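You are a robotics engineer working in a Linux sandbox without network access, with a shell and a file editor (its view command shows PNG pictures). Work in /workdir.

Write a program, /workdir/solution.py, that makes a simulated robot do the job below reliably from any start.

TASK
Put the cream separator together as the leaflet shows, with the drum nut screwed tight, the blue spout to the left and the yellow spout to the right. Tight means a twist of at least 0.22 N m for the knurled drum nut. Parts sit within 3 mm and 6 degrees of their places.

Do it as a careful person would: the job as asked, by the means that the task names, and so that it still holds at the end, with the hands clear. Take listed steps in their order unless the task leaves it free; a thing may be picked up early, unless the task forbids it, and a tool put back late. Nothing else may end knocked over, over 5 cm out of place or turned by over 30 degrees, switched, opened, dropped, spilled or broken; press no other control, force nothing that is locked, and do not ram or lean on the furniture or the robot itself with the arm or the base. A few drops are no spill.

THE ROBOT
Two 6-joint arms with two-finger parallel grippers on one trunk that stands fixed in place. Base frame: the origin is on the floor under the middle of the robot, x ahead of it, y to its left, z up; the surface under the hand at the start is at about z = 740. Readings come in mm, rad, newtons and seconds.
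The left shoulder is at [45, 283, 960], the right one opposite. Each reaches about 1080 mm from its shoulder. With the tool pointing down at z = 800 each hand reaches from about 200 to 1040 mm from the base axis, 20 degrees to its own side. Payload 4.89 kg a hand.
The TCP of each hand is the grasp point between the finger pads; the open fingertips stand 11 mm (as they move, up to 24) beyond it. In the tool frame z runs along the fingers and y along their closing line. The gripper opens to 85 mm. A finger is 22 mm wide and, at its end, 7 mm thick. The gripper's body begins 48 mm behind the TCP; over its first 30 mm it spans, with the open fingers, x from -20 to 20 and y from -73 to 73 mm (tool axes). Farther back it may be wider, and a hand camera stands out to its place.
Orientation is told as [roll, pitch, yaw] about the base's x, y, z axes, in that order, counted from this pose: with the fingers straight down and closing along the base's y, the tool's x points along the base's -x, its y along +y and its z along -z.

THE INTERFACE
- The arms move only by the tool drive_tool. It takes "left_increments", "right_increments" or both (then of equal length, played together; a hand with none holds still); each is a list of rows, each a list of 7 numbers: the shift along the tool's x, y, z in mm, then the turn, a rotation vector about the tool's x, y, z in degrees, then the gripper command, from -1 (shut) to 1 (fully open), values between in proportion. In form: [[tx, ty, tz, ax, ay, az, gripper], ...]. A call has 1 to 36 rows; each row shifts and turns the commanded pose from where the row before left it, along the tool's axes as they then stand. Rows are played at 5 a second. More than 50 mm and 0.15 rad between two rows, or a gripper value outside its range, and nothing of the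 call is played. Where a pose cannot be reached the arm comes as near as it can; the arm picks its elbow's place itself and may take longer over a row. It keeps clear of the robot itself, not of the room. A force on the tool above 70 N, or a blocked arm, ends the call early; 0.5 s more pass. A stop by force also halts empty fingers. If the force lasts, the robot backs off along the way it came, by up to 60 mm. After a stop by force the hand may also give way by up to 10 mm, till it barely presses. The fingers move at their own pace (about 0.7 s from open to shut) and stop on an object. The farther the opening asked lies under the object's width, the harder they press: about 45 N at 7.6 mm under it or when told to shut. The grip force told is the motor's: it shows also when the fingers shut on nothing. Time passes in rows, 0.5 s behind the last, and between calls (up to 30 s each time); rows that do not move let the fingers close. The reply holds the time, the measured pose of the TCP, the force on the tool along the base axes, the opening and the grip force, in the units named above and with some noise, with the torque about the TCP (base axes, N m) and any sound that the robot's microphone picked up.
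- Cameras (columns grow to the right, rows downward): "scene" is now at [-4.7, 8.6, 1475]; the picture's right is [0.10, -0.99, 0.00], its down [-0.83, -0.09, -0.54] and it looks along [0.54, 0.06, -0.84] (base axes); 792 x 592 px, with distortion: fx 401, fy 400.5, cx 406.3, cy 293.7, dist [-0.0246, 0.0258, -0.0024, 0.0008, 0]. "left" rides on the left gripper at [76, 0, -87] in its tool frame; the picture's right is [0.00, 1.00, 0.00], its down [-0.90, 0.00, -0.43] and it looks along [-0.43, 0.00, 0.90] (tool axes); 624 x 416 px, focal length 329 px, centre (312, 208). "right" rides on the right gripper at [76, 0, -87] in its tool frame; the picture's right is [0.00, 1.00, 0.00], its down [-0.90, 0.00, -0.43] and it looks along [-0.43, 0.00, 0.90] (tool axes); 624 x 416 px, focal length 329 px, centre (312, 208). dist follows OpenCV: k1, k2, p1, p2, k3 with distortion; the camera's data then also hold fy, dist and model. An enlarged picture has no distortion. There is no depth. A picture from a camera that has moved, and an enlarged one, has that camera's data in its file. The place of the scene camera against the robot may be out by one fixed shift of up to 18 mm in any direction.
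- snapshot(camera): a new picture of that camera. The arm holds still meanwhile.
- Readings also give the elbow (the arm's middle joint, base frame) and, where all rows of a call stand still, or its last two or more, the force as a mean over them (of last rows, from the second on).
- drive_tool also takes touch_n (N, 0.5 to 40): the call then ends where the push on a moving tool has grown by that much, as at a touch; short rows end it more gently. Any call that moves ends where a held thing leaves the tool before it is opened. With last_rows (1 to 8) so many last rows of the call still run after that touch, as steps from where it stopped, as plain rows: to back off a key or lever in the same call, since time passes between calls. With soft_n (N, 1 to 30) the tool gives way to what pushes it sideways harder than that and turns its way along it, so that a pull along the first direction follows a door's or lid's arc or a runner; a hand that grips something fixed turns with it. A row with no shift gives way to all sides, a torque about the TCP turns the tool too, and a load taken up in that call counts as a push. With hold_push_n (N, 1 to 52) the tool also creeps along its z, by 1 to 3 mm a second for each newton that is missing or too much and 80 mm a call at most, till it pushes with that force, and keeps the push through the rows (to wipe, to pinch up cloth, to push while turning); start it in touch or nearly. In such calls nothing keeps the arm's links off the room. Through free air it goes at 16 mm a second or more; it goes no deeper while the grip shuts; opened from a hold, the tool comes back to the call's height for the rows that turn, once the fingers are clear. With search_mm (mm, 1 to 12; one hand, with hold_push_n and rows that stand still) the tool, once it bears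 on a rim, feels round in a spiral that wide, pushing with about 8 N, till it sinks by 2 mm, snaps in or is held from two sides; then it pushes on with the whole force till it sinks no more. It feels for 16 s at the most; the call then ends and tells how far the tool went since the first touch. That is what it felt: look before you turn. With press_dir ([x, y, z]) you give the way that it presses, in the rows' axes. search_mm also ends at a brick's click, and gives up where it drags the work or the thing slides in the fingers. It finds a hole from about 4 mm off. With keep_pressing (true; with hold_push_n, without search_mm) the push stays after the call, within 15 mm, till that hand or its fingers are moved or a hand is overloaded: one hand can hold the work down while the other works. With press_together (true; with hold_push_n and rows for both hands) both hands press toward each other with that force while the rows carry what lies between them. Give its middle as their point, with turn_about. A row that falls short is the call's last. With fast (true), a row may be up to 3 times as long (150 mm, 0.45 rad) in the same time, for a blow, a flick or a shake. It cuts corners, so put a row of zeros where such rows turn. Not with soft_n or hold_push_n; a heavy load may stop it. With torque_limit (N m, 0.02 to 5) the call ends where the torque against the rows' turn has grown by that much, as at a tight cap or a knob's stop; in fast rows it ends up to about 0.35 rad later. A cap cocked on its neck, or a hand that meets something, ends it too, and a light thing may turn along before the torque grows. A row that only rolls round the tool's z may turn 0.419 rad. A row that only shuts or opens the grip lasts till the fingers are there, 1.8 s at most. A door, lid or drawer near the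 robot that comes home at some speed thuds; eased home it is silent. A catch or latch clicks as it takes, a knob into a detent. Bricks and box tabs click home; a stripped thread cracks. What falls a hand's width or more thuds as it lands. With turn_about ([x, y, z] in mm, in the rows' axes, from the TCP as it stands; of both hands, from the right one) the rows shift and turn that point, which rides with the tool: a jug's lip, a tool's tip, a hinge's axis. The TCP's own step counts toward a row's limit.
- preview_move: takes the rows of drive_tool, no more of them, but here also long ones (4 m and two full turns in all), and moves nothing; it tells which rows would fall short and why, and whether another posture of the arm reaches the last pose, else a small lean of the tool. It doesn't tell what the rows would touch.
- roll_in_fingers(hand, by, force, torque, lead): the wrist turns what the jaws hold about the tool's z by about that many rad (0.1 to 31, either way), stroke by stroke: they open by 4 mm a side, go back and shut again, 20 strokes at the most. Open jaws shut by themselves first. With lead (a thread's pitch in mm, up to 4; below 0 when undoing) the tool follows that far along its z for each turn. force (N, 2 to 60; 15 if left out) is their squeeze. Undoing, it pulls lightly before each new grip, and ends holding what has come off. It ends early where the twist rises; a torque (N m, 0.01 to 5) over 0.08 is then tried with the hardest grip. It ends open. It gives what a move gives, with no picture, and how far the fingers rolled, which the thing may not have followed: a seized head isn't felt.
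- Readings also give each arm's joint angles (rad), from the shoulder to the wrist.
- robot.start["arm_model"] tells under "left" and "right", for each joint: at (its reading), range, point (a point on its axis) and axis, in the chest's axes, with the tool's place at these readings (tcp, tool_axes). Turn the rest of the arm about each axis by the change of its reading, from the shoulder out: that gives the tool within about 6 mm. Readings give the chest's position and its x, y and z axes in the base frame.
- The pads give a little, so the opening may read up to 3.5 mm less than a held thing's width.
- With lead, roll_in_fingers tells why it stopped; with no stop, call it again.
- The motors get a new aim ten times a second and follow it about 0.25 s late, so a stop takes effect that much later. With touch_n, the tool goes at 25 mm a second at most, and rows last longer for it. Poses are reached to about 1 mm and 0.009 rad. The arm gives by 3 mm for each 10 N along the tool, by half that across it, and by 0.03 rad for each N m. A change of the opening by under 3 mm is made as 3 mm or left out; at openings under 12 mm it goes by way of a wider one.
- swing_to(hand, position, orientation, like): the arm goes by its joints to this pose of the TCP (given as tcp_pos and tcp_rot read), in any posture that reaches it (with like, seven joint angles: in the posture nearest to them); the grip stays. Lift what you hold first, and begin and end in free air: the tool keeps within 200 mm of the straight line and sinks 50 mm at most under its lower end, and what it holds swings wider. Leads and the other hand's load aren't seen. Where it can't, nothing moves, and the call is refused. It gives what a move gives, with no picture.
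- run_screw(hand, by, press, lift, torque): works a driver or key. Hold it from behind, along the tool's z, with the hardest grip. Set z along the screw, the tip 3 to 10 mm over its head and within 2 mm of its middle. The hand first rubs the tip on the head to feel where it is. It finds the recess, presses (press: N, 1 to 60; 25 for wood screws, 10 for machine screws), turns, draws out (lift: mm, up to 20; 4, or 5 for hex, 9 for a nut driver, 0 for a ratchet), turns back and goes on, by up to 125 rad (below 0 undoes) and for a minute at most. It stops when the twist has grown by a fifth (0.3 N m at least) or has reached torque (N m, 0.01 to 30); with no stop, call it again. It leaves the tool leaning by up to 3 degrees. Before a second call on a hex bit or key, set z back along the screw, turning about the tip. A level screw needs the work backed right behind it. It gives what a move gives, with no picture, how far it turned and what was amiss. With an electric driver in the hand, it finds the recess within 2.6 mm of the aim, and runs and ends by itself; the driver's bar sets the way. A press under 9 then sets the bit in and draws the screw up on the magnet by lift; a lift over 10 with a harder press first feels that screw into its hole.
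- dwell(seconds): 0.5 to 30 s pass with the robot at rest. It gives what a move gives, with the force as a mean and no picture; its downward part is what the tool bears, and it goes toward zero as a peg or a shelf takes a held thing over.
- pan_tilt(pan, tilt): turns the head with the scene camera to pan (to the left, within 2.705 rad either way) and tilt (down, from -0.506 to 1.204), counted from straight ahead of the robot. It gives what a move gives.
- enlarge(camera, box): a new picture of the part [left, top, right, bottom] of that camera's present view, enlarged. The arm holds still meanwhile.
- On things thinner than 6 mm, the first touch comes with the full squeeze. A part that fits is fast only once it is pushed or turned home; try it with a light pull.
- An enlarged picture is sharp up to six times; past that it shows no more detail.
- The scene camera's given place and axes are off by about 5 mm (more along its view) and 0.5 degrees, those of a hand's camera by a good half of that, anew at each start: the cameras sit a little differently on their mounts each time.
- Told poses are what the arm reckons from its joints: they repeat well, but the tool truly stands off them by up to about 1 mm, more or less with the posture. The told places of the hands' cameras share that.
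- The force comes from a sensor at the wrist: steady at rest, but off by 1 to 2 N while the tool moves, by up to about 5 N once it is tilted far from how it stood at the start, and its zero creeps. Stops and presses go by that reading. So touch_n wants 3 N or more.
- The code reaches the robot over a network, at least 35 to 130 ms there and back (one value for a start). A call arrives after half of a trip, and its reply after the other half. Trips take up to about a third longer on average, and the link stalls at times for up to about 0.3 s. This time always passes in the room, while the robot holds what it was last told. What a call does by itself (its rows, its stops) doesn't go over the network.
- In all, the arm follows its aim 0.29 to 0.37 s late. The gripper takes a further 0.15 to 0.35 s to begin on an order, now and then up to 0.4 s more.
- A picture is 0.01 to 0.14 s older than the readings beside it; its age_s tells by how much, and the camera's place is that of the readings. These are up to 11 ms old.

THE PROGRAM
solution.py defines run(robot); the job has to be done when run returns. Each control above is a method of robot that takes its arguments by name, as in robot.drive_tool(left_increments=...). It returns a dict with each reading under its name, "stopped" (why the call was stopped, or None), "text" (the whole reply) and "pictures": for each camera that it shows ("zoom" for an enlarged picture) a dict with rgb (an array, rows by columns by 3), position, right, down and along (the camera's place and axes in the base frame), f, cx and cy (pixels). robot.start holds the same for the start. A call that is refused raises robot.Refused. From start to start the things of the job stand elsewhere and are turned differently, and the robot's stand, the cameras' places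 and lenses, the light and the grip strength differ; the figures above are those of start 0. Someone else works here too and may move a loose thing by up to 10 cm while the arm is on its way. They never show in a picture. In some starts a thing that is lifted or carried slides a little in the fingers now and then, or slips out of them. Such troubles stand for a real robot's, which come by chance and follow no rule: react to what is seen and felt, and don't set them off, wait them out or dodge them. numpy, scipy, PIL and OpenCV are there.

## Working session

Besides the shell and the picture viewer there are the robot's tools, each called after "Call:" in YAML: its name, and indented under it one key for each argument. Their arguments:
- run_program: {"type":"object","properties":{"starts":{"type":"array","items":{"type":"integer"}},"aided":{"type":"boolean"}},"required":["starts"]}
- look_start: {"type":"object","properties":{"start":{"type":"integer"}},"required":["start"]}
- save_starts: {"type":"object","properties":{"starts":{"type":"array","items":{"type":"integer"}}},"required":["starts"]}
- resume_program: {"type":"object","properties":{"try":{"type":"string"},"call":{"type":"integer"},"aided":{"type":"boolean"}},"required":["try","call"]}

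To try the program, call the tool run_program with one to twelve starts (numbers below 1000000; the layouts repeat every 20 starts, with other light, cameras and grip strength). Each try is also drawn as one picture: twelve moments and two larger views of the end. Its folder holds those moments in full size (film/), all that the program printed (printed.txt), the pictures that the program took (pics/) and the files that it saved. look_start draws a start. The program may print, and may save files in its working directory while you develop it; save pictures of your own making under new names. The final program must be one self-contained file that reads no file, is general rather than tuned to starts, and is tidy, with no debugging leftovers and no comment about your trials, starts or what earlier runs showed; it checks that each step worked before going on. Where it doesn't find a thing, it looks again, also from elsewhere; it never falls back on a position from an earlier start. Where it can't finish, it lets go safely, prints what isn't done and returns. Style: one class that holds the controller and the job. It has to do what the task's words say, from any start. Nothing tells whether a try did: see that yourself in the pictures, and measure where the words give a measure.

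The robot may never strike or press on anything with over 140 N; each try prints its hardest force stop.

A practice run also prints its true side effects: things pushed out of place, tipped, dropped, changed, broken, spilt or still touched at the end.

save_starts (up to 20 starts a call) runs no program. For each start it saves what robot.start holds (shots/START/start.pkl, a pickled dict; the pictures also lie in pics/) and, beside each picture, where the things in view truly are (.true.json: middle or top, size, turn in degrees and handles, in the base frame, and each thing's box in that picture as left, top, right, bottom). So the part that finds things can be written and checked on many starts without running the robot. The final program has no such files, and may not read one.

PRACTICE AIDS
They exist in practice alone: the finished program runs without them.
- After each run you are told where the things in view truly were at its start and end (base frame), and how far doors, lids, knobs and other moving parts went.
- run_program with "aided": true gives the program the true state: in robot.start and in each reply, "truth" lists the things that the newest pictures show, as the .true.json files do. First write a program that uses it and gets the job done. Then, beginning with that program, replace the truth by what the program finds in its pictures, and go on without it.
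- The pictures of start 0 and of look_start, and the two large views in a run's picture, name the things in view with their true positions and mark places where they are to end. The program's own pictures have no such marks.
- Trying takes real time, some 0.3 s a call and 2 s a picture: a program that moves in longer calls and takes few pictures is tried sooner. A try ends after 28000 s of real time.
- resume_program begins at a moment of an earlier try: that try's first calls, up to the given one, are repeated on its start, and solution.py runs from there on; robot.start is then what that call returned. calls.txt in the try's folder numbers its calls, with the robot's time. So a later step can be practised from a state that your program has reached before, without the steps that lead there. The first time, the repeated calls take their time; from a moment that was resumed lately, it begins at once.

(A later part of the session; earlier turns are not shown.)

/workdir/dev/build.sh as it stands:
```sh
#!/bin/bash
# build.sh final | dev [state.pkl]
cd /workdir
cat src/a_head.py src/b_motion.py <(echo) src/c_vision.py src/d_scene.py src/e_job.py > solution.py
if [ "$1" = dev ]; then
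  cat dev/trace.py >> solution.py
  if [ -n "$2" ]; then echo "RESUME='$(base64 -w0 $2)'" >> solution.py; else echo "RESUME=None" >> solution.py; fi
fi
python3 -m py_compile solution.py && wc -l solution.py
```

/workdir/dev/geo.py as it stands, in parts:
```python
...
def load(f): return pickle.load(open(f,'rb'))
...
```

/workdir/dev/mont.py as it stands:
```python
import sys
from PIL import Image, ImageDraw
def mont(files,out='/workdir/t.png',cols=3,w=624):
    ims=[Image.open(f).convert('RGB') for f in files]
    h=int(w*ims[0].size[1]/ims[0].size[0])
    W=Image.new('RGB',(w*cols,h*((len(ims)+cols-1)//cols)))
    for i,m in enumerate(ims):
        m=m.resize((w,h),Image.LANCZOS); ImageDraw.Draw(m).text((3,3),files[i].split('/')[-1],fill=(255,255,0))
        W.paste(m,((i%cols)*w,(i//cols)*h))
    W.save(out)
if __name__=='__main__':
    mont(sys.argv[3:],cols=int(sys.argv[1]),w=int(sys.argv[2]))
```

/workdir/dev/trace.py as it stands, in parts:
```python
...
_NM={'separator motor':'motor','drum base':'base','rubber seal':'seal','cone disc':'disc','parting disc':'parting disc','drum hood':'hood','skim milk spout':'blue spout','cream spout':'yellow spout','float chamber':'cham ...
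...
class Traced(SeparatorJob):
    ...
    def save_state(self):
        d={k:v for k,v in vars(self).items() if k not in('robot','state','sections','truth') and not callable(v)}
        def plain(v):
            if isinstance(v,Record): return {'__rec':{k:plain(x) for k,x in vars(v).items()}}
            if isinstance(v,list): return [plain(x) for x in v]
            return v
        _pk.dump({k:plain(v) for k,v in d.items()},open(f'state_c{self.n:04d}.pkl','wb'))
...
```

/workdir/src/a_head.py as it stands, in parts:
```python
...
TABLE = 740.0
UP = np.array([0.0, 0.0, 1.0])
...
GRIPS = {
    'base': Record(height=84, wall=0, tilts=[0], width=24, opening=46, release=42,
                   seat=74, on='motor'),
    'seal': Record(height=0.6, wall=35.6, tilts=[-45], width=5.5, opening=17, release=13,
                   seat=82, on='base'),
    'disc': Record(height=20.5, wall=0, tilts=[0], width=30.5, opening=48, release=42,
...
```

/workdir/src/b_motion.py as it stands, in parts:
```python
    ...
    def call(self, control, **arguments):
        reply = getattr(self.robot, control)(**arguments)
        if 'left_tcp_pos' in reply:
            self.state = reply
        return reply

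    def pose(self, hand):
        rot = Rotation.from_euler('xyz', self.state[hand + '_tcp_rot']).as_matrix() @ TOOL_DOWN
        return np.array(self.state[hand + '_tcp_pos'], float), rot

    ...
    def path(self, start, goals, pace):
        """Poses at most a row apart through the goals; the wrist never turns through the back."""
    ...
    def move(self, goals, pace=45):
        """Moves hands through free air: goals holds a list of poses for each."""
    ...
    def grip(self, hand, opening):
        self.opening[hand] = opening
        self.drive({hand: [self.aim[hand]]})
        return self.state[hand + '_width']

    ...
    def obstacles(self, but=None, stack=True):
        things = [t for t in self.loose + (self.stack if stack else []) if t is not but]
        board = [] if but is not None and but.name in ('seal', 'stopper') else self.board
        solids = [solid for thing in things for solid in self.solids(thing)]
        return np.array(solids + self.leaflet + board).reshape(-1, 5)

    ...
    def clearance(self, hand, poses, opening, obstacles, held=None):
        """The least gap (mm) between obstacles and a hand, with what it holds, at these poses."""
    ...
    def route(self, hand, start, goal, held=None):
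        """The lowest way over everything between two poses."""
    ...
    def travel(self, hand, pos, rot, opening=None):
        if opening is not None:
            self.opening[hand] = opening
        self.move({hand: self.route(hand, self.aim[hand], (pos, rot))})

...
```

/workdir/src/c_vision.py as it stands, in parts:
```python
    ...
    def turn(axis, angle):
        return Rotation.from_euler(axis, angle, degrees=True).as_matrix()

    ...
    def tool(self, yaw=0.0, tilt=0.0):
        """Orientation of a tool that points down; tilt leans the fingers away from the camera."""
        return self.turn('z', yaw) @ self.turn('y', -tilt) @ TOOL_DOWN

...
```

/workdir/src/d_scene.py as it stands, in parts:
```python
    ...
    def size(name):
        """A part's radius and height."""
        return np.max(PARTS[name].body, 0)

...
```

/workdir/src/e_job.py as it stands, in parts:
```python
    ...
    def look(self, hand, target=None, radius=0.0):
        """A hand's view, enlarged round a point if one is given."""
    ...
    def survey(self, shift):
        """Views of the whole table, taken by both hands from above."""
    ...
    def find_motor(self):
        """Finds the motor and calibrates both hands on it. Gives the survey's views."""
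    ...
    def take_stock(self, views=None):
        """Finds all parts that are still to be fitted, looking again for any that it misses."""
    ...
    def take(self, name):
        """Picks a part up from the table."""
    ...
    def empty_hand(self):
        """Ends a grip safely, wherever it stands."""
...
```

```bash
cd /workdir && show(){ awk "/===== $2/{f=1} /===== $3/{f=0} f" runs/$1/printed.txt | cut -c1-${4:-190}; }; echo S3; show 019_start3 float "bowl" | head -20; echo S8; show 019_start8 disc hood | head -52
```

```text
S3
[590s c272] ===== float
[590s c273]   plan  -> [left, <way yaw0 t0 s0 out0>]  
[593s c275]   locate [left] -> <float [450.2 281.7 740.1] h0.0 l0.0 m0.82> | true-est [-0.2  0.3 -0.1] yaw-1.0 tilt0 v076_locate_float 
[597s c277]   feel free at [450.8 281.8 780.3] vs goal [ 0.6  0.1 -0.3] F[0.1, -0.5, -0.1] w27.9
[597s c278]   gauge m0.80 d_in_tool [-0.   0.   0.7] [ 0.  0. -0.] | true-est [-0.3  0.2  0.6] yaw-1.0 tilt0 v077_gauge_float
[599s c279]   grip [left, 0] -> 12.40  
[604s c281]     ['heard: thud']
[604s c281]    STOP stopped in row 14 (left hand): the held thing left the tool; the commanded pose is now the measured one
Trouble with the float: stopped in row 14 (left hand): the held thing left the tool; the commanded pose is now the measured one
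[606s c282]   grip [left, 17] -> 16.80  
[609s c285]   inspect [left, float, 0.40] -> <float [504.3  99.1 939.8] h-0.0 l0.7 m0.22> | true-est [ -49.4  355.8 -199.8] yaw-104.0 tilt0 v078_inspect_float NOTSEATED 
[613s c287]   inspect [left, float, 70.40] -> <float [505.3  98.1 939.8] h-0.0 l0.2 m0.18> | true-est [ -50.4  356.9 -199.8] yaw-104.0 tilt0 v079_inspect_float NOTSEATED 
[618s c289]   inspect [left, float, -69.60] -> <float [505.6  99.9 940.1] h0.0 l0.4 m0.16> | true-est [ -50.6  355.  -200.1] yaw-104.0 tilt0 v080_inspect_float NOTSEATED 
[632s c302]   take_stock  -> None bowl(516,526)1.14 floa(456,451)0.87 stop(300,270)1.18 leaflet [[677.0, -235.0], [677.0, 45.0]] cpu5.1
[632s c302] plan RAISED RuntimeError('there is no room to take the float')
[632s c302] take RAISED RuntimeError('there is no room to take the float')
Trouble with the float: there is no room to take the float
[640s c304]   inspect [left, float, -0.03] -> <float [504.2  99.7 940.3] h0.0 l0.4 m0.22> | true-est [ -49.3  355.4 -200.3] yaw-104.0 tilt0 v089_inspect_float NOTSEATED 
[644s c306]   inspect [left, float, 69.97] -> <float [504.2  98.5 939.9] h0.0 l0.9 m0.18> | true-est [ -49.2  356.3 -199.9] yaw-104.0 tilt0 v090_inspect_float NOTSEATED 
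[649s c308]   inspect [left, float, -70.03] -> <float [505.4 100.4 940.2] h-0.0 l0.6 m0.14> | true-est [ -50.5  354.6 -200.2] yaw-104.0 tilt0 v091_inspect_float NOTSEATED 
S8
[154s c82] ===== disc
[154s c83]   plan  -> [right, <way yaw0 t0 s0 out0>]  
[158s c85]   locate [right] -> <disc [ 511.3 -430.1  740. ] h0.0 l0.0 m0.94> | true-est [-0.3  0.1 -0.5] yaw173.0 tilt0 v031_locate_disc 
[162s c87]   feel free at [ 511.6 -430.5  784.1] vs goal [ 0.3 -0.4 -0.1] F[0.6, -0.8, 0.3] w47.9
[162s c88]   gauge m0.92 d_in_tool [0.6 0.2 0.9] [-0.  0.  0.] | true-est [ 0.4 -0.1  0.4] yaw173.0 tilt0 v032_gauge_disc
[164s c89]   grip [right, 0] -> 31.00  
[171s c92]   gauge m0.89 d_in_tool [0.7 0.4 1.3] [0. 0. 0.] | true-est [-0.4  0.1  0.9] yaw173.0 tilt0 v033_gauge_disc
[178s c94]   feel touch at [508.8  -8.2 884.9] vs goal [-0.4 -0.7  6.9] F[-0.5, 0.1, 1.3] w31.0
[180s c95]   grip [right, 42] -> 42.10  
[184s c98]   inspect [right, disc, -0.11] -> <disc [508.7  -7.7 825.7] h0.0 l0.7 m0.76> | true-est [-1.5  0.7  0.8] yaw170.0 tilt0 v034_inspect_disc 
[184s c98] ===== disc
[184s c99]   plan  -> [right, <way yaw0 t0 s0 out0>]  
[187s c101]   locate [right] -> <disc [ 619.  -347.3  739.8] h0.0 l0.0 m0.93> | true-est [-0.   0.3 -0.3] yaw-113.0 tilt0 v035_locate_disc 
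[191s c103]   feel free at [ 619.6 -347.6  784.2] vs goal [ 0.6 -0.3  0.2] F[0.3, 0.0, -0.4] w48.2
[191s c104]   gauge m0.96 d_in_tool [ 0.5 -0.   0.5] [ 0.  0. -0.] | true-est [0.5 0.3 0.2] yaw-113.0 tilt0 v036_gauge_disc
[193s c105]   grip [right, 0] -> 31.00  
[199s c108]   gauge m0.90 d_in_tool [0.4 0.4 0.7] [-0. -0. -0.] | true-est [-0.5  0.8  1.2] yaw-112.0 tilt0 v037_gauge_disc
[207s c110]   feel touch at [509.1  -7.9 885. ] vs goal [-0.1 -0.4  7. ] F[0.2, -0.8, 1.1] w30.2
[208s c111]   grip [right, 42] -> 41.80  
[212s c114]   inspect [right, disc, -0.11] -> <disc [508.4  -7.5 835.1] h0.0 l0.7 m0.58> | true-est [-1.2  0.5 -0.6] yaw-106.0 tilt0 v038_inspect_disc 
[212s c114] ===== disc
[212s c115]   plan  -> [right, <way yaw0 t0 s0 out0>]  
[215s c117]   locate [right] -> <disc [694.4 -69.3 739.8] h0.0 l0.0 m0.91> | true-est [-0.4  0.3 -0.3] yaw-121.0 tilt0 v039_locate_disc 
[219s c119]   feel free at [695.1 -68.3 783.8] vs goal [ 0.7  1.  -0.2] F[-0.8, 0.2, 0.6] w48.2
[219s c120]   gauge m0.94 d_in_tool [0.3 0.4 0.4] [-0. -0. -0.] | true-est [-0.1 -0.1  0.1] yaw-121.0 tilt0 v040_gauge_disc
[222s c121]   grip [right, 0] -> 31.00  
[227s c124]   gauge m0.88 d_in_tool [0.3 0.2 0.8] [ 0. -0. -0.] | true-est [-1.  -0.1  0.4] yaw-121.0 tilt1 v041_gauge_disc
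[234s c126]   feel touch at [509.5  -7.2 886.4] vs goal [0.4 0.6 6.2] F[-0.6, -0.5, 0.7] w31.0
[235s c127]   grip [right, 42] -> 42.10  
[240s c130]   inspect [right, disc, -0.11] -> <disc [509.4  -7.  842.9] h0.0 l0.6 m0.64> | true-est [-1.2 -0.1 -0.4] yaw-121.0 tilt0 v042_inspect_disc 
[240s c130] ===== disc
[240s c131]   plan  -> [right, <way yaw0 t0 s0 out0>]  
[242s c133]   locate [right] -> None  v043_locate_disc 
[244s c135]   search  -> None  
[244s c136]   plan  -> [right, <way yaw0 t0 s0 out0>]  
[247s c138]   locate [right] -> None  v045_locate_disc 
[249s c140]   search  -> None  
[249s c141]   plan  -> [right, <way yaw0 t0 s0 out0>]  
[251s c143]   locate [right] -> None  v047_locate_disc 
[254s c145]   search  -> None  
[254s c146]   plan  -> [right, <way yaw0 t0 s0 out0>]  
[256s c148]   locate [right] -> None  v049_locate_disc 
[258s c150]   search  -> None  
[258s c151]   plan  -> [right, <way yaw0 t0 s0 out0>]  
[260s c153]   locate [right] -> None  v051_locate_disc 
[262s c155]   search  -> None  
[262s c156]   plan  -> [right, <way yaw0 t0 s0 out0>]  
[265s c158]   locate [right] -> None  v053_locate_disc 
[267s c160]   search  -> None  
[267s c160] take RAISED RuntimeError('the disc could not be gripped')
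Trouble with the disc: the disc could not be gripped
[269s c162]   inspect [right, disc, 0.06] -> <disc [509.4  -7.1 843.3] h0.0 l0.6 m0.61> | true-est [-1.2  0.1 -0.8] yaw-121.0 tilt0 v055_inspect_disc NOTSEATED 
```

```bash
cd /workdir && awk "/c162\]/{f=1} f" runs/019_start8/printed.txt | cut -c1-260 | grep -v "grip \|plan " | head -30; grep take_stock runs/019_start8/printed.txt | head -1; cd runs/019_start8; python3 ../../dev/mont.py 3 520 v043*.png v044*.png v045*.png ../019_start1/v059*.png ../019_start6/v057*.png ../019_start1/film/11*.png
```

```text
[269s c162]   inspect [right, disc, 0.06] -> <disc [509.4  -7.1 843.3] h0.0 l0.6 m0.61> | true-est [-1.2  0.1 -0.8] yaw-121.0 tilt0 v055_inspect_disc NOTSEATED 
[273s c164]   inspect [right, disc, 70.06] -> <disc [508.5  -7.4 847.4] h0.0 l0.7 m0.47> | true-est [-0.5  0.6 -4.9] yaw-121.0 tilt0 v056_inspect_disc NOTSEATED 
[278s c166]   inspect [right, disc, -69.94] -> <disc [507.8  -6.1 848.2] h-0.0 l1.1 m0.46> | true-est [-0.1 -1.  -5.7] yaw-121.0 tilt0 v057_inspect_disc 
[278s c166] ===== disc
[282s c169]   locate [right] -> None  v058_locate_disc 
[284s c171]   search  -> None  
[286s c174]   locate [right] -> None  v060_locate_disc 
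[289s c176]   search  -> None  
[291s c179]   locate [right] -> None  v062_locate_disc 
[293s c181]   search  -> None  
[296s c184]   locate [right] -> None  v064_locate_disc 
[298s c186]   search  -> None  
[300s c189]   locate [right] -> None  v066_locate_disc 
[302s c191]   search  -> None  
[305s c194]   locate [right] -> None  v068_locate_disc 
[307s c196]   search  -> None  
[307s c196] take RAISED RuntimeError('the disc could not be gripped')
Trouble with the disc: the disc could not be gripped
[309s c198]   inspect [right, disc, -0.02] -> <disc [506.   -7.4 859.3] h0.0 l2.0 m0.27> | true-est [  1.6   0.5 -16.8] yaw-121.0 tilt0 v070_inspect_disc NOTSEATED 
[312s c200]   inspect [right, disc, 69.98] -> <disc [507.2  -8.8 858.9] h-0.0 l1.7 m0.23> | true-est [  0.7   1.4 -16.4] yaw-121.0 tilt0 v071_inspect_disc NOTSEATED 
[318s c202]   inspect [right, disc, -70.02] -> <disc [508.   -6.7 858.2] h0.0 l0.3 m0.26> | true-est [  0.   -0.2 -15.7] yaw-121.0 tilt0 v072_inspect_disc NOTSEATED 
[332s c215]   take_stock  -> None bowl(687,367)1.24 blue(415,404)1.31 yell(386,-429)1.06 cham(525,160)1.29 hood(471,-283)1.33 floa(643,214)1.25 part(626,-226)1.23 disc(609,-137)1.32 disc(503,-163)1.29 nut(335,-24)1.17 stop(338,183)1.13 leaflet [[747.0, -495.0]
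[347s c219]   locate [right] -> <disc [ 607.7 -136.6  739.7] h0.0 l0.0 m0.93> | true-est [-0.7  0.6 -0.2] yaw-86.0 tilt0 v081_locate_disc 
[351s c221]   feel free at [ 608.1 -136.6  784.1] vs goal [0.4 0.  0.2] F[-0.2, -0.4, -0.1] w47.9
[351s c222]   gauge m0.94 d_in_tool [0.4 0.3 0.5] [ 0. -0.  0.] | true-est [-0.3  0.3  0.3] yaw-86.0 tilt0 v082_gauge_disc
[358s c226]   gauge m0.89 d_in_tool [0.3 0.3 0.8] [ 0. -0.  0.] | true-est [-0.8  0.8  0.7] yaw-86.0 tilt0 v083_gauge_disc
[365s c228]   feel free at [509.3  -7.4 896.4] vs goal [ 0.4  0.2 -0.3] F[-0.2, -0.3, 0.0] w31.0
[368s c230]   gauge m0.90 d_in_tool [-0.  0.  0.] [ 0. -0.  0.] | true-est [-0.7 -0.2  1.4] yaw-82.0 tilt0 v084_gauge_disc
[374s c232]   feel free at [507.8  -7.5 897.5] vs goal [-1.1  0.1  0.7] F[-0.7, 0.2, -0.1] w31.0
[377s c234]   gauge m0.91 d_in_tool [ 0.   0.  -0.1] [ 0. -0.  0.] | true-est [-1.   0.3  1. ] yaw-82.0 tilt0 v085_gauge_disc
[46s c31]   take_stock  -> None bowl(687,367)1.21 blue(414,404)1.33 yell(385,-429)1.06 cham(524,160)1.28 base(342,-187)1.22 hood(471,-283)1.31 seal(342,98)1.38 floa(642,214)1.23 part(626,-227)1.20 disc(608,-137)1.33 disc(502,-161)1.31 disc(695,-70)1.28 disc(620,-349)1.27 disc(513,-430)1.20 disc(338,-27)0.97 nut(618,-550)0.75 stop(336,186)1.13 leaflet [[747.0, -500.0], [747.0, -220.0]] cpu13.3
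```

View /workdir/t.png

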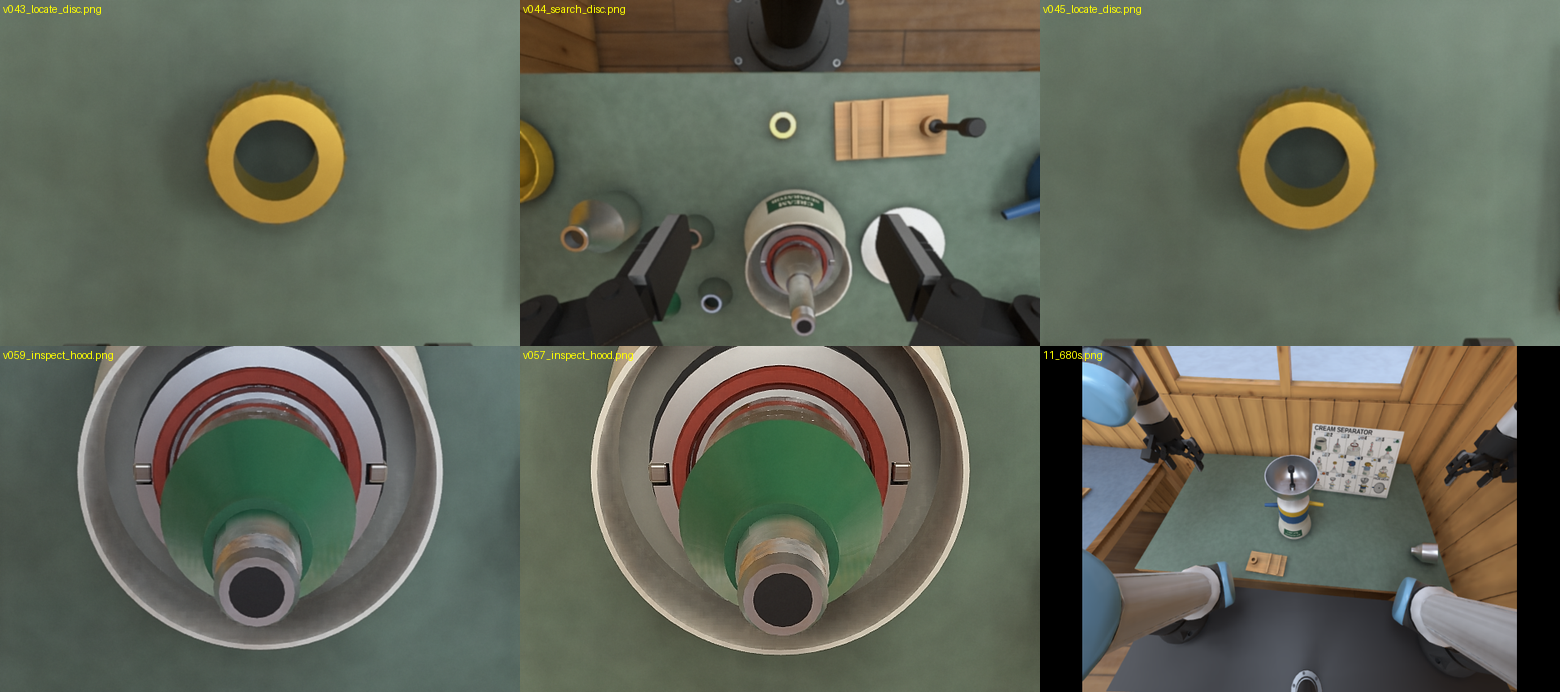

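```bash
cd /workdir && sed -i "s/^sub(A,\"        self.cloth/sub(B,\"        self.cloth/" /tmp/e1.py && python3 /tmp/e1.py
cat > solution.py <<'EOF'
def run(robot):
    print(robot.start['text'][:900])
    r=robot.snapshot(camera='scene')
    print([(t['name'],t['centre'],t.get('tilt')) for t in r['truth'] if 'hood' in t['name']])
    r=robot.dwell(seconds=3); r=robot.snapshot(camera='scene')
    print([t for t in r['truth'] if 'hood' in t['name']])
EOF
grep -h "gauge" runs/018*/printed.txt runs/019*/printed.txt | grep -v "spout\|seal" | awk '{s=$0; gsub(/[][]/," ",s); split(s,a," "); if (a[6]^2>1.5 || a[7]^2>1.5 || a[8]^2>5 || substr(a[4],2)<0.7) print}' | cut -c1-160
```

```text
[568s c280]   gauge m0.65 d_in_tool [0.4 0.5 0.6] [ 0. -0. -0.] | true-est [ 0.2 -0.2  0.6] yaw-44.0 tilt0 v077_gauge_float
[595s c296]   gauge m0.88 d_in_tool [1.5 0.8 0.4] [ 0. -0. -0.] | true-est [ 0.7 -0.7  0.4] yaw9.0 tilt0 v081_gauge_bowl
[163s c91]   gauge m0.95 d_in_tool [0.3 0.2 3.3] [0.1 0.2 0. ] | true-est [ 0.3 -0.6  0.6] yaw-75.0 tilt1 v031_gauge_disc
[238s c136]   gauge m0.00 d_in_tool [-0.  -0.8  0.1] [ 0. -0. -0.] | true-est [ 63.  -41.2  -0.2] yaw14.0 tilt0 v042_gauge_disc
[544s c268]   gauge m0.93 d_in_tool [0.2 0.7 3.1] [ 0.2 -0.4  0. ] | true-est [-0.1 -1.2  1.6] yaw-102.0 tilt0 v074_gauge_chamber
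[632s c326]   gauge m1.06 d_in_tool [1.6 1.1 0.9] [-0. -0. -0.] | true-est [ 0.9 -1.   0.5] yaw-157.0 tilt0 v094_gauge_bowl
[641s c330]   gauge m1.08 d_in_tool [0.4 0.7 3.1] [ 0.5 -1.3 -0. ] | true-est [ 0.3 -1.3  2.3] yaw-150.0 tilt0 v095_gauge_bowl
[210s c119]   gauge m0.06 d_in_tool [ 0.9 -0.1  0.3] [0. 0. 0.] | true-est [-27.9 -69.7  -0. ] yaw-95.0 tilt0 v038_gauge_disc
[310s c183]   gauge m0.11 d_in_tool [0.1 0.3 0.2] [ 0.  0. -0.] | true-est [-72.7  33.9   0.3] yaw-17.0 tilt0 v054_gauge_hood
```

Call:
resume_program:
  try: "019_start1"
  call: 200
  aided: true

```text
start 1: the program ran to its end; ended at 341 s after 3 calls; force stops 0; side effects: none; picture: runs/020_start1/film.png
truly, at the start (base frame, mm): separator motor middle [470.0, 100.0, 792.0], turned -90.0 degrees; drum base middle [318.0, -71.0, 799.0], turned 28.0 degrees; rubber seal middle [274.0, 165.0, 759.0], turned -94.0 degrees; cone disc middle [471.0, -67.0, 753.0], turned -161.0 degrees; cone disc middle [611.0, 146.0, 753.0], turned 12.0 degrees; cone disc middle [453.0, -165.0, 753.0], turned -75.0 degrees; cone disc middle [591.0, -80.0, 753.0], turned 178.0 degrees; cone disc middle [603.0, 50.0, 753.0], turned 124.0 degrees; cone disc middle [583.0, -220.0, 753.0], turned -7.0 degrees; parting disc middle [583.0, -372.0, 755.0], turned 113.0 degrees; drum hood middle [438.0, -356.0, 786.0], turned -91.0 degrees; skim milk spout middle [418.0, 470.0, 777.0], turned 93.0 degrees; cream spout middle [308.0, -305.0, 763.0], turned -85.0 degrees; float chamber middle [499.0, 293.0, 771.0], turned -89.0 degrees; float middle [389.0, 220.0, 752.0], turned -96.0 degrees; milk bowl middle [725.0, 329.0, 781.0], turned -157.0 degrees
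truly, at the end (base frame, mm): separator motor middle [470.0, 100.0, 792.0], turned -90.0 degrees; drum base middle [470.0, 100.0, 873.0], turned 90.0 degrees; rubber seal middle [470.0, 99.0, 825.0], turned -76.0 degrees; cone disc middle [471.0, 99.0, 864.0], turned -164.0 degrees; cone disc middle [470.0, 100.0, 872.0], turned 14.0 degrees; cone disc middle [471.0, 99.0, 848.0], turned -75.0 degrees; cone disc middle [471.0, 99.0, 856.0], turned 178.0 degrees; cone disc middle [470.0, 100.0, 880.0], turned 124.0 degrees; cone disc middle [470.0, 100.0, 840.0], turned -11.0 degrees; parting disc middle [470.0, 100.0, 890.0], turned 113.0 degrees; drum hood middle [362.0, -457.0, 777.0], turned 17.0 degrees; skim milk spout middle [418.0, 470.0, 777.0], turned 93.0 degrees; cream spout middle [308.0, -305.0, 763.0], turned -85.0 degrees; float chamber middle [499.0, 293.0, 771.0], turned -89.0 degrees; float middle [389.0, 220.0, 752.0], turned -96.0 degrees; milk bowl middle [725.0, 329.0, 781.0], turned -157.0 degrees
clock: 336.8
left_tcp_pos: [429.8, 429.2, 1089.6]
left_tcp_rot: [0.0, -0.001, -0.002]
left_wrist_force: [-0.1, -0.1, -0.4]
left_moment: [0.01, -0.03, -0.02]
left_width: 85.2
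left_finger_force: 0.0
left_joint angles: [-0.398, -0.353, 0.0, 1.993, 1.642, 1.569, -0.4]
left_elbow: [-73.1, 357.1, 1359.1]
right_tcp_pos: [449.8, -190.6, 1052.0]
right_tcp_rot: [-0.002, 0.005, 0.0]
right_wrist_force: [-1.1, 0.2, -0.3]
right_moment: [-0.01, -0.16, -0.02]
right_width: 14.4
right_finger_force: 1.3
right_joint angles: [0.232, -0.115, 0.0, 1.911, 1.792, 1.571, 0.232]
right_elbow: [11.1, -423.8, 1382.1]
right joints allow a turn about the tool's z of: [2.793, -3.142]
chest position: [-0.2, -0.2, 959.9]
chest axes: [[1.0, 0.0, 0.0001], [0.0, 1.0, 0.0001], [-0.0001, -0.0001, 1.0]]
head pan, tilt: [0.075, 0.96]
heard: thud
stopped in row 12 (right hand): the held thing left the tool; the commanded pose is 
[('drum hood', [352.0, -472.0, 780.0], 100)]
[{'name': 'drum hood', 'centre': [362.0, -457.0, 777.0], 'size': [78.0, 78.0, 92.0], 'yaw': 17.0, 'tilt': 118, 'foot_top_z': [707.0, 846.0]}]
```

```bash
cd /workdir && grep -nE "gauge m0.0|gauge m0.1|heard|-> None  v" runs/018*/printed.txt runs/019_start[1356]/printed.txt | cut -c1-150; python3 - <<'EOF'
import pickle
p=pickle.load(open('/workdir/runs/019_start1/v059_inspect_hood.pkl','rb'))
print([t for t in p['truth'] if 'hood' in t['name']])
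EOF
```

```text
runs/019_start1/printed.txt:70:[238s c136]   gauge m0.00 d_in_tool [-0.  -0.8  0.1] [ 0. -0. -0.] | true-est [ 63.  -41.2  -0.2] yaw14.0 tilt0 v042_ga
runs/019_start1/printed.txt:72:[242s c140]   locate [left] -> None  v043_locate_disc 
runs/019_start1/printed.txt:109:[337s c200]     ['heard: thud']
runs/019_start3/printed.txt:158:[604s c281]     ['heard: thud']
runs/019_start5/printed.txt:60:[210s c119]   gauge m0.06 d_in_tool [ 0.9 -0.1  0.3] [0. 0. 0.] | true-est [-27.9 -69.7  -0. ] yaw-95.0 tilt0 v038_gaug
runs/019_start5/printed.txt:62:[213s c123]   locate [right] -> None  v039_locate_disc 
runs/019_start6/printed.txt:100:[310s c183]   gauge m0.11 d_in_tool [0.1 0.3 0.2] [ 0.  0. -0.] | true-est [-72.7  33.9   0.3] yaw-17.0 tilt0 v054_gau
runs/019_start6/printed.txt:102:[314s c187]   locate [right] -> None  v055_locate_hood 
[{'name': 'drum hood', 'centre': [362.0, -457.0, 777.0], 'size': [78.0, 78.0, 92.0], 'yaw': 17.0, 'tilt': 118, 'foot_top_z': [707.0, 846.0]}]
```

```bash
cd /workdir && cat > dev/drop.py <<'EOF'

def run(robot):
    job=Traced(robot)
    job.take_stock(job.find_motor()); job.save_state()
    rng=np.random.default_rng(int(job.stack[0].pos[0]))
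    for name in ['hood','disc','disc','disc','parting disc','base','yellow spout','nut','seal','float','chamber','blue spout','bowl','stopper']:
        thing=None
        for h in ((50,120,220) if name not in('disc','parting disc') else (100,200)):
            try:
                if thing is not None: keep=[t for t in job.loose if t.name==name and t is not thing]; job.loose=[t for t in job.loose if not any(t is k for k in keep)]
                else: keep=[]
                job.take(name); job.loose+=keep
                hand=job.hand; thing=job.taken[0]; pos,rot=job.aim[hand]
                ob=job.obstacles(); best=None
                for _ in range(300):
                    p=thing.pos[:2]+rng.uniform(-130,130,2)
                    if not(360<p[0]<640 and abs(p[1])<560): continue
                    g=(np.hypot(*(ob[:,:2]-p).T)-ob[:,2]).min()
                    if best is None or g>best[0]: best=g,p
                a=rng.uniform(0,6.28); d=np.array([np.cos(a),np.sin(a),0])
                end=np.r_[best[1],TABLE+h]-rot@job.load.pos
                job.move({hand:job.route(hand,job.aim[hand],(end-60*d,rot),job.load)},35)
                moving=job.clearance(hand,[(end+k*d,rot) for k in(-60,-30,0,30)],60,job.obstacles(),job.load)>8
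                if moving:
                    poses=[(end+k*d,rot) for k in(-60,-30,0,30)]
                    rows=job.rows(hand,job.aim[hand],poses)
                    for r in rows: r[6]=(GRIPS[name].width+14)/42.5-1
                    job.call('drive_tool',**{hand+'_increments':rows}); job.aim[hand]=job.pose(hand)
                job.load=None; job.grip(hand,GRIPS[name].width+14)
                job.call('dwell',seconds=2)
                job.travel(hand,np.r_[best[1]+[0,0],1060],job.tool(0,-20),85)
                job.look(hand)
                c=[t for t in job.truth if _NM.get(t['name'])==name and not any(np.hypot(*(np.array(t['centre'][:2])-k.pos[:2]))<12 for k in job.loose if k.name==name)]
                if not c: print(name,h,'not seen'); break
                t=c[0]; print(name,h,'M' if moving else 'S','free%.0f'%best[0],'went %.0f'%np.hypot(*(t['centre'][:2]-best[1])),'z',t['centre'][2],'tilt',t['tilt'])
                R=job.turn('z',t['yaw']); P=np.array(t['centre'])-R@[29*('spout' in name),0,job.size(name)[1]/2]
                thing=Record(name=name,pos=P,rot=R,match=1); 
                if t['tilt']>3 or abs(P[2]-740)>3:
                    job.board.append((*t['centre'][:2],job.size(name).max()*.8,740,t['centre'][2]*2-740)); break
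                job.loose.append(thing)
            except RuntimeError as e:
                print(name,h,'ERR',e); job.loose+=[k for k in keep if not any(k is t for t in job.loose)]; job.empty_hand(); break
    job.survey(0)
EOF
dev/build.sh dev && sed -i "s/if any(k in line for k in(/if 0 and any(k in line for k in(/; s/ or 'STOP' in line and 'torque asked' not in line: print/: print/" solution.py && cat dev/drop.py >> solution.py && python3 -m py_compile solution.py && echo ok
```

```text
1299 solution.py
ok
```

Call:
run_program:
  starts: [0,5]
  aided: true

```text
start 0: the program ran to its end; ended at 253 s after 173 calls; force stops 0; side effects: none; picture: runs/021_start0/film.png
truly, at the start (base frame, mm): separator motor middle [470.0, 100.0, 792.0], turned -90.0 degrees; drum base middle [295.0, -92.0, 799.0], turned -84.0 degrees; rubber seal middle [273.0, 176.0, 759.0], turned -95.0 degrees; cone disc middle [456.0, -133.0, 753.0], turned -81.0 degrees; cone disc middle [608.0, -107.0, 753.0], turned 73.0 degrees; cone disc middle [472.0, -225.0, 753.0], turned -77.0 degrees; cone disc middle [559.0, -359.0, 753.0], turned -50.0 degrees; cone disc middle [611.0, 94.0, 753.0], turned 35.0 degrees; cone disc middle [612.0, -256.0, 753.0], turned 150.0 degrees; parting disc middle [516.0, -473.0, 755.0], turned -49.0 degrees; drum hood middle [443.0, -322.0, 786.0], turned -89.0 degrees; skim milk spout middle [310.0, 429.0, 777.0], turned 93.0 degrees; cream spout middle [299.0, -271.0, 763.0], turned -87.0 degrees; float chamber middle [584.0, 266.0, 771.0], turned -5.0 degrees; float middle [427.0, 423.0, 752.0], turned -173.0 degrees; milk bowl middle [596.0, 506.0, 781.0], turned 113.0 degrees
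truly, at the end (base frame, mm): separator motor middle [470.0, 100.0, 792.0], turned -90.0 degrees; drum base middle [308.0, -237.0, 768.0], turned -80.0 degrees; rubber seal middle [273.0, 176.0, 759.0], turned -95.0 degrees; cone disc middle [456.0, -133.0, 753.0], turned -81.0 degrees; cone disc middle [608.0, -107.0, 753.0], turned 73.0 degrees; cone disc middle [472.0, -225.0, 753.0], turned -77.0 degrees; cone disc middle [559.0, -359.0, 753.0], turned -50.0 degrees; cone disc middle [611.0, 94.0, 753.0], turned 35.0 degrees; cone disc middle [612.0, -256.0, 753.0], turned 150.0 degrees; parting disc middle [516.0, -473.0, 755.0], turned -49.0 degrees; drum hood middle [443.0, -322.0, 786.0], turned -89.0 degrees; skim milk spout middle [481.0, 389.0, 777.0], turned 19.0 degrees; cream spout middle [266.0, -387.0, 763.0], turned -77.0 degrees; float chamber middle [654.0, 317.0, 771.0], turned -13.0 degrees; float middle [402.0, 455.0, 752.0], turned -154.0 degrees; milk bowl middle [597.0, 507.0, 781.0], turned 113.0 degrees
hood 50 ERR generator raised StopIteration
disc 100 ERR generator raised StopIteration
disc 100 ERR generator raised StopIteration
disc 100 ERR generator raised StopIteration
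parting disc 100 ERR generator raised StopIteration
base 50 M free80 went 63 z 799.0 tilt 0
base 120 M free91 went 49 z 799.0 tilt 0
base 220 M free92 went 203 z 768.0 tilt 109
yellow spout 50 ERR there is no room to take the yellow spout
nut 50 ERR generator raised StopIteration
seal 50 ERR generator raised StopIteration
float 50 ERR generator raised StopIteration
chamber 50 M free142 went 60 z 771.0 tilt 0
chamber 120 M free138 went 55 z 771.0 tilt 0
chamber 220 M free145 went 60 z 771.0 tilt 0
blue spout 50 M free106 went 13 z 777.0 tilt 0
blue spout 120 M free113 went 98 z 777.0 tilt 0
blue spout 220 ERR there is no room to take the blue spout
bowl 50 ERR there is no room to take the bowl
stopper 50 ERR generator raised StopIteration

start 5: the program ran to its end; ended at 260 s after 172 calls; force stops 0; side effects: none; picture: runs/021_start5/film.png
truly, at the start (base frame, mm): separator motor middle [520.0, 150.0, 792.0], turned -90.0 degrees; drum base middle [368.0, -38.0, 799.0], turned -90.0 degrees; rubber seal middle [332.0, 220.0, 759.0], turned -95.0 degrees; cone disc middle [471.0, 5.0, 753.0], turned -85.0 degrees; cone disc middle [550.0, -17.0, 753.0], turned -95.0 degrees; cone disc middle [501.0, -164.0, 753.0], turned -87.0 degrees; cone disc middle [669.0, 109.0, 753.0], turned -98.0 degrees; cone disc middle [664.0, 8.0, 753.0], turned -98.0 degrees; cone disc middle [622.0, -120.0, 753.0], turned -25.0 degrees; parting disc middle [436.0, -373.0, 755.0], turned 139.0 degrees; drum hood middle [607.0, -349.0, 786.0], turned -91.0 degrees; skim milk spout middle [373.0, 514.0, 777.0], turned 82.0 degrees; cream spout middle [383.0, -204.0, 763.0], turned -92.0 degrees; float chamber middle [533.0, 371.0, 771.0], turned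 -89.0 degrees; float middle [691.0, 214.0, 752.0], turned -46.0 degrees; milk bowl middle [625.0, 568.0, 781.0], turned 91.0 degrees
truly, at the end (base frame, mm): separator motor middle [520.0, 150.0, 792.0], turned -90.0 degrees; drum base middle [395.0, -133.0, 785.0], turned 175.0 degrees; rubber seal middle [332.0, 220.0, 759.0], turned -95.0 degrees; cone disc middle [513.0, 1.0, 753.0], turned -94.0 degrees; cone disc middle [567.0, -22.0, 753.0], turned -84.0 degrees; cone disc middle [501.0, -164.0, 753.0], turned -87.0 degrees; cone disc middle [669.0, 109.0, 753.0], turned -98.0 degrees; cone disc middle [664.0, 8.0, 753.0], turned -98.0 degrees; cone disc middle [622.0, -120.0, 753.0], turned -25.0 degrees; parting disc middle [436.0, -373.0, 755.0], turned 139.0 degrees; drum hood middle [607.0, -349.0, 786.0], turned -91.0 degrees; skim milk spout middle [354.0, 467.0, 777.0], turned -154.0 degrees; cream spout middle [384.0, -247.0, 763.0], turned -92.0 degrees; float chamber middle [596.0, 406.0, 771.0], turned -91.0 degrees; float middle [691.0, 214.0, 752.0], turned -46.0 degrees; milk bowl middle [535.0, 506.0, 781.0], turned 93.0 degrees
hood 50 ERR generator raised StopIteration
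disc 100 ERR generator raised StopIteration
disc 100 ERR generator raised StopIteration
disc 100 ERR generator raised StopIteration
parting disc 100 ERR generator raised StopIteration
base 50 M free82 went 51 z 799.0 tilt 0
base 120 M free84 went 65 z 799.0 tilt 0
base 220 M free78 went 139 z 785.0 tilt 92
yellow spout 50 ERR there is no room to take the yellow spout
nut 50 ERR generator raised StopIteration
seal 50 ERR generator raised StopIteration
float 50 ERR generator raised StopIteration
chamber 50 M free133 went 88 z 771.0 tilt 0
chamber 120 ERR there is no room to take the chamber
blue spout 50 M free173 went 49 z 777.0 tilt 0
blue spout 120 M free165 went 152 z 777.0 tilt 0
blue spout 220 M free170 went 70 z 777.0 tilt 0
bowl 50 S free79 went 52 z 781.0 tilt 0
bowl 120 ERR there is no room to take the bowl
stopper 50 ERR generator raised StopIteration
```

```bash
cd /workdir && python3 - <<'EOF'
import sys; sys.path.insert(0,'dev'); from ed import *
P='/workdir/dev/drop.py'
sub(P,"    rng=np","    for g in GRIPS.values(): g.on='motor'\n    job.releases=lambda hand,held,yaw: iter([(job.stack[0].pos+300*UP,job.tool())])\n    rng=np")
sub(P,"['hood','disc','disc','disc','parting disc','base','yellow spout','nut','seal','float','chamber','blue spout','bowl','stopper']","['bowl','yellow spout','hood','disc','disc','disc','disc','parting disc','nut','seal','float','stopper']")
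EOF
dev/build.sh dev && sed -i "s/if any(k in line for k in(/if 0 and any(k in line for k in(/; s/ or 'STOP' in line and 'torque asked' not in line: print/: print/" solution.py && cat dev/drop.py >> solution.py && python3 -m py_compile solution.py && echo ok
```

```text
1299 solution.py
ok
```

Call:
run_program:
  starts: [0,5]
  aided: true

```text
start 0: the program ran to its end; ended at 539 s after 373 calls; force stops 1, the hardest at 100 N; side effects: none; picture: runs/022_start0/film.png
truly, at the start (base frame, mm): separator motor middle [470.0, 100.0, 792.0], turned -90.0 degrees; drum base middle [295.0, -92.0, 799.0], turned -84.0 degrees; rubber seal middle [273.0, 176.0, 759.0], turned -95.0 degrees; cone disc middle [456.0, -133.0, 753.0], turned -81.0 degrees; cone disc middle [608.0, -107.0, 753.0], turned 73.0 degrees; cone disc middle [472.0, -225.0, 753.0], turned -77.0 degrees; cone disc middle [559.0, -359.0, 753.0], turned -50.0 degrees; cone disc middle [611.0, 94.0, 753.0], turned 35.0 degrees; cone disc middle [612.0, -256.0, 753.0], turned 150.0 degrees; parting disc middle [516.0, -473.0, 755.0], turned -49.0 degrees; drum hood middle [443.0, -322.0, 786.0], turned -89.0 degrees; skim milk spout middle [310.0, 429.0, 777.0], turned 93.0 degrees; cream spout middle [299.0, -271.0, 763.0], turned -87.0 degrees; float chamber middle [584.0, 266.0, 771.0], turned -5.0 degrees; float middle [427.0, 423.0, 752.0], turned -173.0 degrees; milk bowl middle [596.0, 506.0, 781.0], turned 113.0 degrees
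truly, at the end (base frame, mm): separator motor middle [470.0, 100.0, 792.0], turned -90.0 degrees; drum base middle [295.0, -92.0, 799.0], turned -84.0 degrees; rubber seal middle [273.0, 180.0, 759.0], turned -98.0 degrees; cone disc middle [456.0, -133.0, 753.0], turned -81.0 degrees; cone disc middle [595.0, -294.0, 753.0], turned 64.0 degrees; cone disc middle [556.0, -352.0, 765.0], turned -53.0 degrees; cone disc middle [586.0, -463.0, 753.0], turned 64.0 degrees; cone disc middle [611.0, 94.0, 753.0], turned 35.0 degrees; cone disc middle [562.0, -358.0, 753.0], turned 150.0 degrees; parting disc middle [402.0, -412.0, 755.0], turned -18.0 degrees; drum hood middle [355.0, -487.0, 786.0], turned -88.0 degrees; skim milk spout middle [310.0, 429.0, 777.0], turned 93.0 degrees; cream spout middle [358.0, -243.0, 763.0], turned -176.0 degrees; float chamber middle [584.0, 266.0, 771.0], turned -5.0 degrees; float middle [459.0, 382.0, 762.0], turned 154.0 degrees; milk bowl middle [606.0, 603.0, 781.0], turned 108.0 degrees
bowl 50 M free208 went 46 z 781.0 tilt 0
bowl 120 M free222 went 60 z 781.0 tilt 0
bowl 220 M free228 went 59 z 781.0 tilt 0
yellow spout 50 S free78 went 67 z 763.0 tilt 0
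yellow spout 120 M free77 went 20 z 763.0 tilt 180
hood 50 M free128 went 61 z 786.0 tilt 0
hood 120 M free133 went 56 z 786.0 tilt 0
hood 220 M free143 went 64 z 786.0 tilt 0
disc 100 M free103 went 60 z 753.0 tilt 0
disc 200 M free101 went 78 z 753.0 tilt 180
disc 100 M free113 went 139 z 753.0 tilt 180
disc 100 M free136 went 61 z 753.0 tilt 0
disc 200 M free139 went 66 z 765.0 tilt 23
disc 100 M free106 went 59 z 753.0 tilt 0
disc 200 M free108 went 77 z 753.0 tilt 0
parting disc 100 M free100 went 75 z 755.0 tilt 0
parting disc 200 M free92 went 58 z 755.0 tilt 0
nut 50 not seen
seal 50 ERR stopped in row 13 (left hand): the force on the tool passed its limit at 100 N (the readings are from after the stop); the commanded pose is now the measured one
float 50 M free111 went 62 z 752.0 tilt 0
float 120 M free118 went 55 z 762.0 tilt 90
stopper 50 ERR the right arm fell short

start 5: the program ran to its end; ended at 340 s after 216 calls; force stops 1, the hardest at 70 N; side effects: none; picture: runs/022_start5/film.png
truly, at the start (base frame, mm): separator motor middle [520.0, 150.0, 792.0], turned -90.0 degrees; drum base middle [368.0, -38.0, 799.0], turned -90.0 degrees; rubber seal middle [332.0, 220.0, 759.0], turned -95.0 degrees; cone disc middle [471.0, 5.0, 753.0], turned -85.0 degrees; cone disc middle [550.0, -17.0, 753.0], turned -95.0 degrees; cone disc middle [501.0, -164.0, 753.0], turned -87.0 degrees; cone disc middle [669.0, 109.0, 753.0], turned -98.0 degrees; cone disc middle [664.0, 8.0, 753.0], turned -98.0 degrees; cone disc middle [622.0, -120.0, 753.0], turned -25.0 degrees; parting disc middle [436.0, -373.0, 755.0], turned 139.0 degrees; drum hood middle [607.0, -349.0, 786.0], turned -91.0 degrees; skim milk spout middle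 [373.0, 514.0, 777.0], turned 82.0 degrees; cream spout middle [383.0, -204.0, 763.0], turned -92.0 degrees; float chamber middle [533.0, 371.0, 771.0], turned -89.0 degrees; float middle [691.0, 214.0, 752.0], turned -46.0 degrees; milk bowl middle [625.0, 568.0, 781.0], turned 91.0 degrees
truly, at the end (base frame, mm): separator motor middle [520.0, 150.0, 792.0], turned -90.0 degrees; drum base middle [368.0, -38.0, 799.0], turned -90.0 degrees; rubber seal middle [333.0, 221.0, 759.0], turned -94.0 degrees; cone disc middle [471.0, 5.0, 753.0], turned -85.0 degrees; cone disc middle [550.0, -17.0, 753.0], turned -95.0 degrees; cone disc middle [567.0, -130.0, 753.0], turned -73.0 degrees; cone disc middle [669.0, 109.0, 753.0], turned -98.0 degrees; cone disc middle [664.0, 8.0, 753.0], turned -98.0 degrees; cone disc middle [624.0, -119.0, 753.0], turned -27.0 degrees; parting disc middle [430.0, -279.0, 755.0], turned 139.0 degrees; drum hood middle [563.0, -463.0, 786.0], turned -90.0 degrees; skim milk spout middle [373.0, 514.0, 777.0], turned 82.0 degrees; cream spout middle [420.0, -212.0, 763.0], turned -113.0 degrees; float chamber middle [533.0, 371.0, 771.0], turned -89.0 degrees; float middle [616.0, 258.0, 752.0], turned -76.0 degrees; milk bowl middle [652.0, 612.0, 781.0], turned 80.0 degrees
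bowl 50 M free140 went 30 z 781.0 tilt 0
bowl 120 M free141 went 58 z 781.0 tilt 0
bowl 220 M free145 went 60 z 781.0 tilt 0
yellow spout 50 M free114 went 50 z 763.0 tilt 0
yellow spout 120 ERR there is no room to take the yellow spout
hood 50 ERR stopped in row 2 (right hand): the arm was blocked; the commanded pose is now the measured one
disc 100 ERR there is no room to take the disc
disc 100 ERR there is no room to take the disc
disc 100 ERR there is no room to take the disc
disc 100 ERR there is no room to take the disc
parting disc 100 ERR stopped in row 3 (right hand): the arm was blocked; the commanded pose is now the measured one
nut 50 not seen
seal 50 ERR stopped in row 12 (left hand): the force on the tool passed its limit at 70 N (the readings are from after the stop); the commanded pose is now the measured one
float 50 M free79 went 75 z 752.0 tilt 0
float 120 M free81 went 61 z 752.0 tilt 0
float 220 M free83 went 18 z 752.0 tilt 0
stopper 50 not seen
```

```bash
cd /workdir && grep -B6 -A2 "STOP" runs/022_start5/log.txt | cut -c1-200 | head -60; grep -B5 -A12 "STOP" runs/022_start0/log.txt | cut -c1-200 | tail -24
```

```text
[158s c93] take RAISED RuntimeError('there is no room to take the yellow spout')
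[158s c94]   plan  -> [right, <way yaw0 t0 s0 out0>]  
[162s c96]   locate [right] -> <hood [ 606.3 -349.2  740.3] h0.0 l0.0 m0.92> | true-est [ 0.7  0.2 -0.3] yaw-91.0 tilt0 v031_locate_hood 
[166s c98]   feel free at [ 606.  -349.5  846.6] vs goal [-0.3 -0.3  0.5] F[0.1, -0.1, 1.0] w52.0
[166s c99]   gauge m1.23 d_in_tool [-0.1  0.1  0.4] [ 0. -0. -0.] | true-est [0.6 0.1 0.1] yaw-91.0 tilt0 v032_gauge_hood
[168s c100]   grip [right, 0] -> 34.00  
[173s c103]    STOP stopped in row 4 (right hand): the arm was blocked; the commanded pose is now the measured one
[174s c104]   grip [right, 48] -> 48.40  
[177s c106]    STOP stopped in row 2 (right hand): the arm was blocked; the commanded pose is now the measured one
[177s c106] plan RAISED RuntimeError('there is no room to take the disc')
[177s c106] take RAISED RuntimeError('there is no room to take the disc')
--
[177s c106] take RAISED RuntimeError('there is no room to take the disc')
[177s c107]   plan  -> [right, <way yaw0 t0 s0 out0>]  
[180s c109]   locate [right] -> <parting disc [ 436.  -372.9  740.3] h0.0 l0.0 m1.01> | true-est [-0.  -0.1 -0.3] yaw139.0 tilt0 v033_locate_parting-disc 
[184s c111]   feel free at [ 436.2 -372.9  786.2] vs goal [ 0.2 -0.  -0.3] F[0.0, 0.0, 0.9] w48.4
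[184s c112]   gauge m0.99 d_in_tool [-0.  -0.1  0.6] [-0.  0. -0.] | true-est [-0.1 -0.1  0.3] yaw139.0 tilt0 v034_gauge_parting-disc
[187s c113]   grip [right, 0] -> 30.40  
[193s c116]    STOP stopped in row 4 (right hand): the arm was blocked (forearm on something outside); the commanded pose is now the measured one
[194s c117]   grip [right, 44.50] -> 44.40  
[198s c119]    STOP stopped in row 3 (right hand): the arm was blocked; the commanded pose is now the measured one
[198s c120]   plan  -> [right, <way yaw0 t0 s0 out0>]  
[202s c122]   locate [right] -> <nut [357.8 103.1 740. ] h0.0 l0.0 m1.00>  v035_locate_nut 
--
[214s c130]   grip [right, 51.40] -> 52.00  
[223s c135]   plan  -> [left, <way yaw-45 t-45 s-1 out0>]  
[226s c137]   locate [left] -> <seal [331.4 219.5 756.2] h0.0 l0.0 m0.97> | true-est [ 0.6  0.5 -0.2] yaw-95.0 tilt0 v038_locate_seal 
[231s c139]   feel free at [313.1 187.8 781.8] vs goal [ 0.2  0.2 -0.1] F[-0.6, 1.2, -0.6] w17.2
[231s c140]   gauge m0.93 d_in_tool [-0.2  0.1  0.5] [0. 0. 0.] | true-est [0.7 0.3 0.3] yaw-95.0 tilt0 v039_gauge_seal
[232s c141]   grip [left, 0] -> 5.60  
[237s c143]    STOP stopped in row 12 (left hand): the force on the tool passed its limit at 70 N (the readings are from after the stop); the commanded pose is now the me
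[244s c145]   feel touch at [313.7 188.1 781.7] vs goal [0.9 0.4 5.9] F[-1.0, 0.5, 0.3] w5.6
[245s c146]   grip [left, 17] -> 16.80  
[441s c302]   plan  -> [left, <way yaw30 t-45 s-1 out0>]  
[444s c304]   locate [left] -> <seal [273.  176.  756.2] h0.0 l0.0 m0.94> | true-est [-0.  -0.  -0.2] yaw-95.0 tilt0 v077_locate_seal 
[448s c306]   feel free at [299.2 150.2 781.7] vs goal [ 0.2  0.2 -0.1] F[0.7, 2.2, -3.0] w17.2
[448s c307]   gauge m0.93 d_in_tool [-0.4  0.   0.4] [-0.  0. -0.] | true-est [-0.  -0.1  0.4] yaw-95.0 tilt0 v078_gauge_seal
[450s c308]   grip [left, 0] -> 6.00  
[455s c310]    STOP stopped in row 13 (left hand): the force on the tool passed its limit at 100 N (the readings are from after the stop); the commanded pose is now the m
[461s c312]   feel touch at [299.  150.6 780.8] vs goal [-0.2  0.5  5. ] F[0.7, 2.0, -2.4] w6.0
[462s c313]   grip [left, 17] -> 16.80  
[464s c314]   put_back [left] -> None  
[464s c315]   plan  -> [left, <way yaw0 t0 s0 out0>]  
[468s c317]   locate [left] -> <float [426.5 423.4 740.3] h0.0 l0.0 m0.83> | true-est [ 0.5 -0.4 -0.3] yaw-173.0 tilt0 v079_locate_float 
[472s c319]   feel free at [427.  423.4 780.3] vs goal [ 0.5 -0.  -0.5] F[-0.6, -0.1, -0.4] w28.0
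[472s c320]   gauge m0.78 d_in_tool [0.  0.1 0.6] [-0. -0.  0.] | true-est [ 0.5 -0.5  0.3] yaw-173.0 tilt0 v080_gauge_float
[474s c321]   grip [left, 0] -> 12.80  
[480s c325]   grip [left, 26.80] -> 27.20  
[485s c329]   plan  -> [left, <way yaw0 t0 s0 out0>]  
[487s c331]   locate [left] -> <float [503.3 471.4 740.2] h177.0 l0.0 m0.85> | true-est [-0.3 -0.4 -0.2] yaw177.0 tilt0 v082_locate_float 
[491s c333]   feel free at [503.7 471.3 780. ] vs goal [ 0.4 -0.1 -0.7] F[-0.5, 0.1, -0.4] w28.0
```

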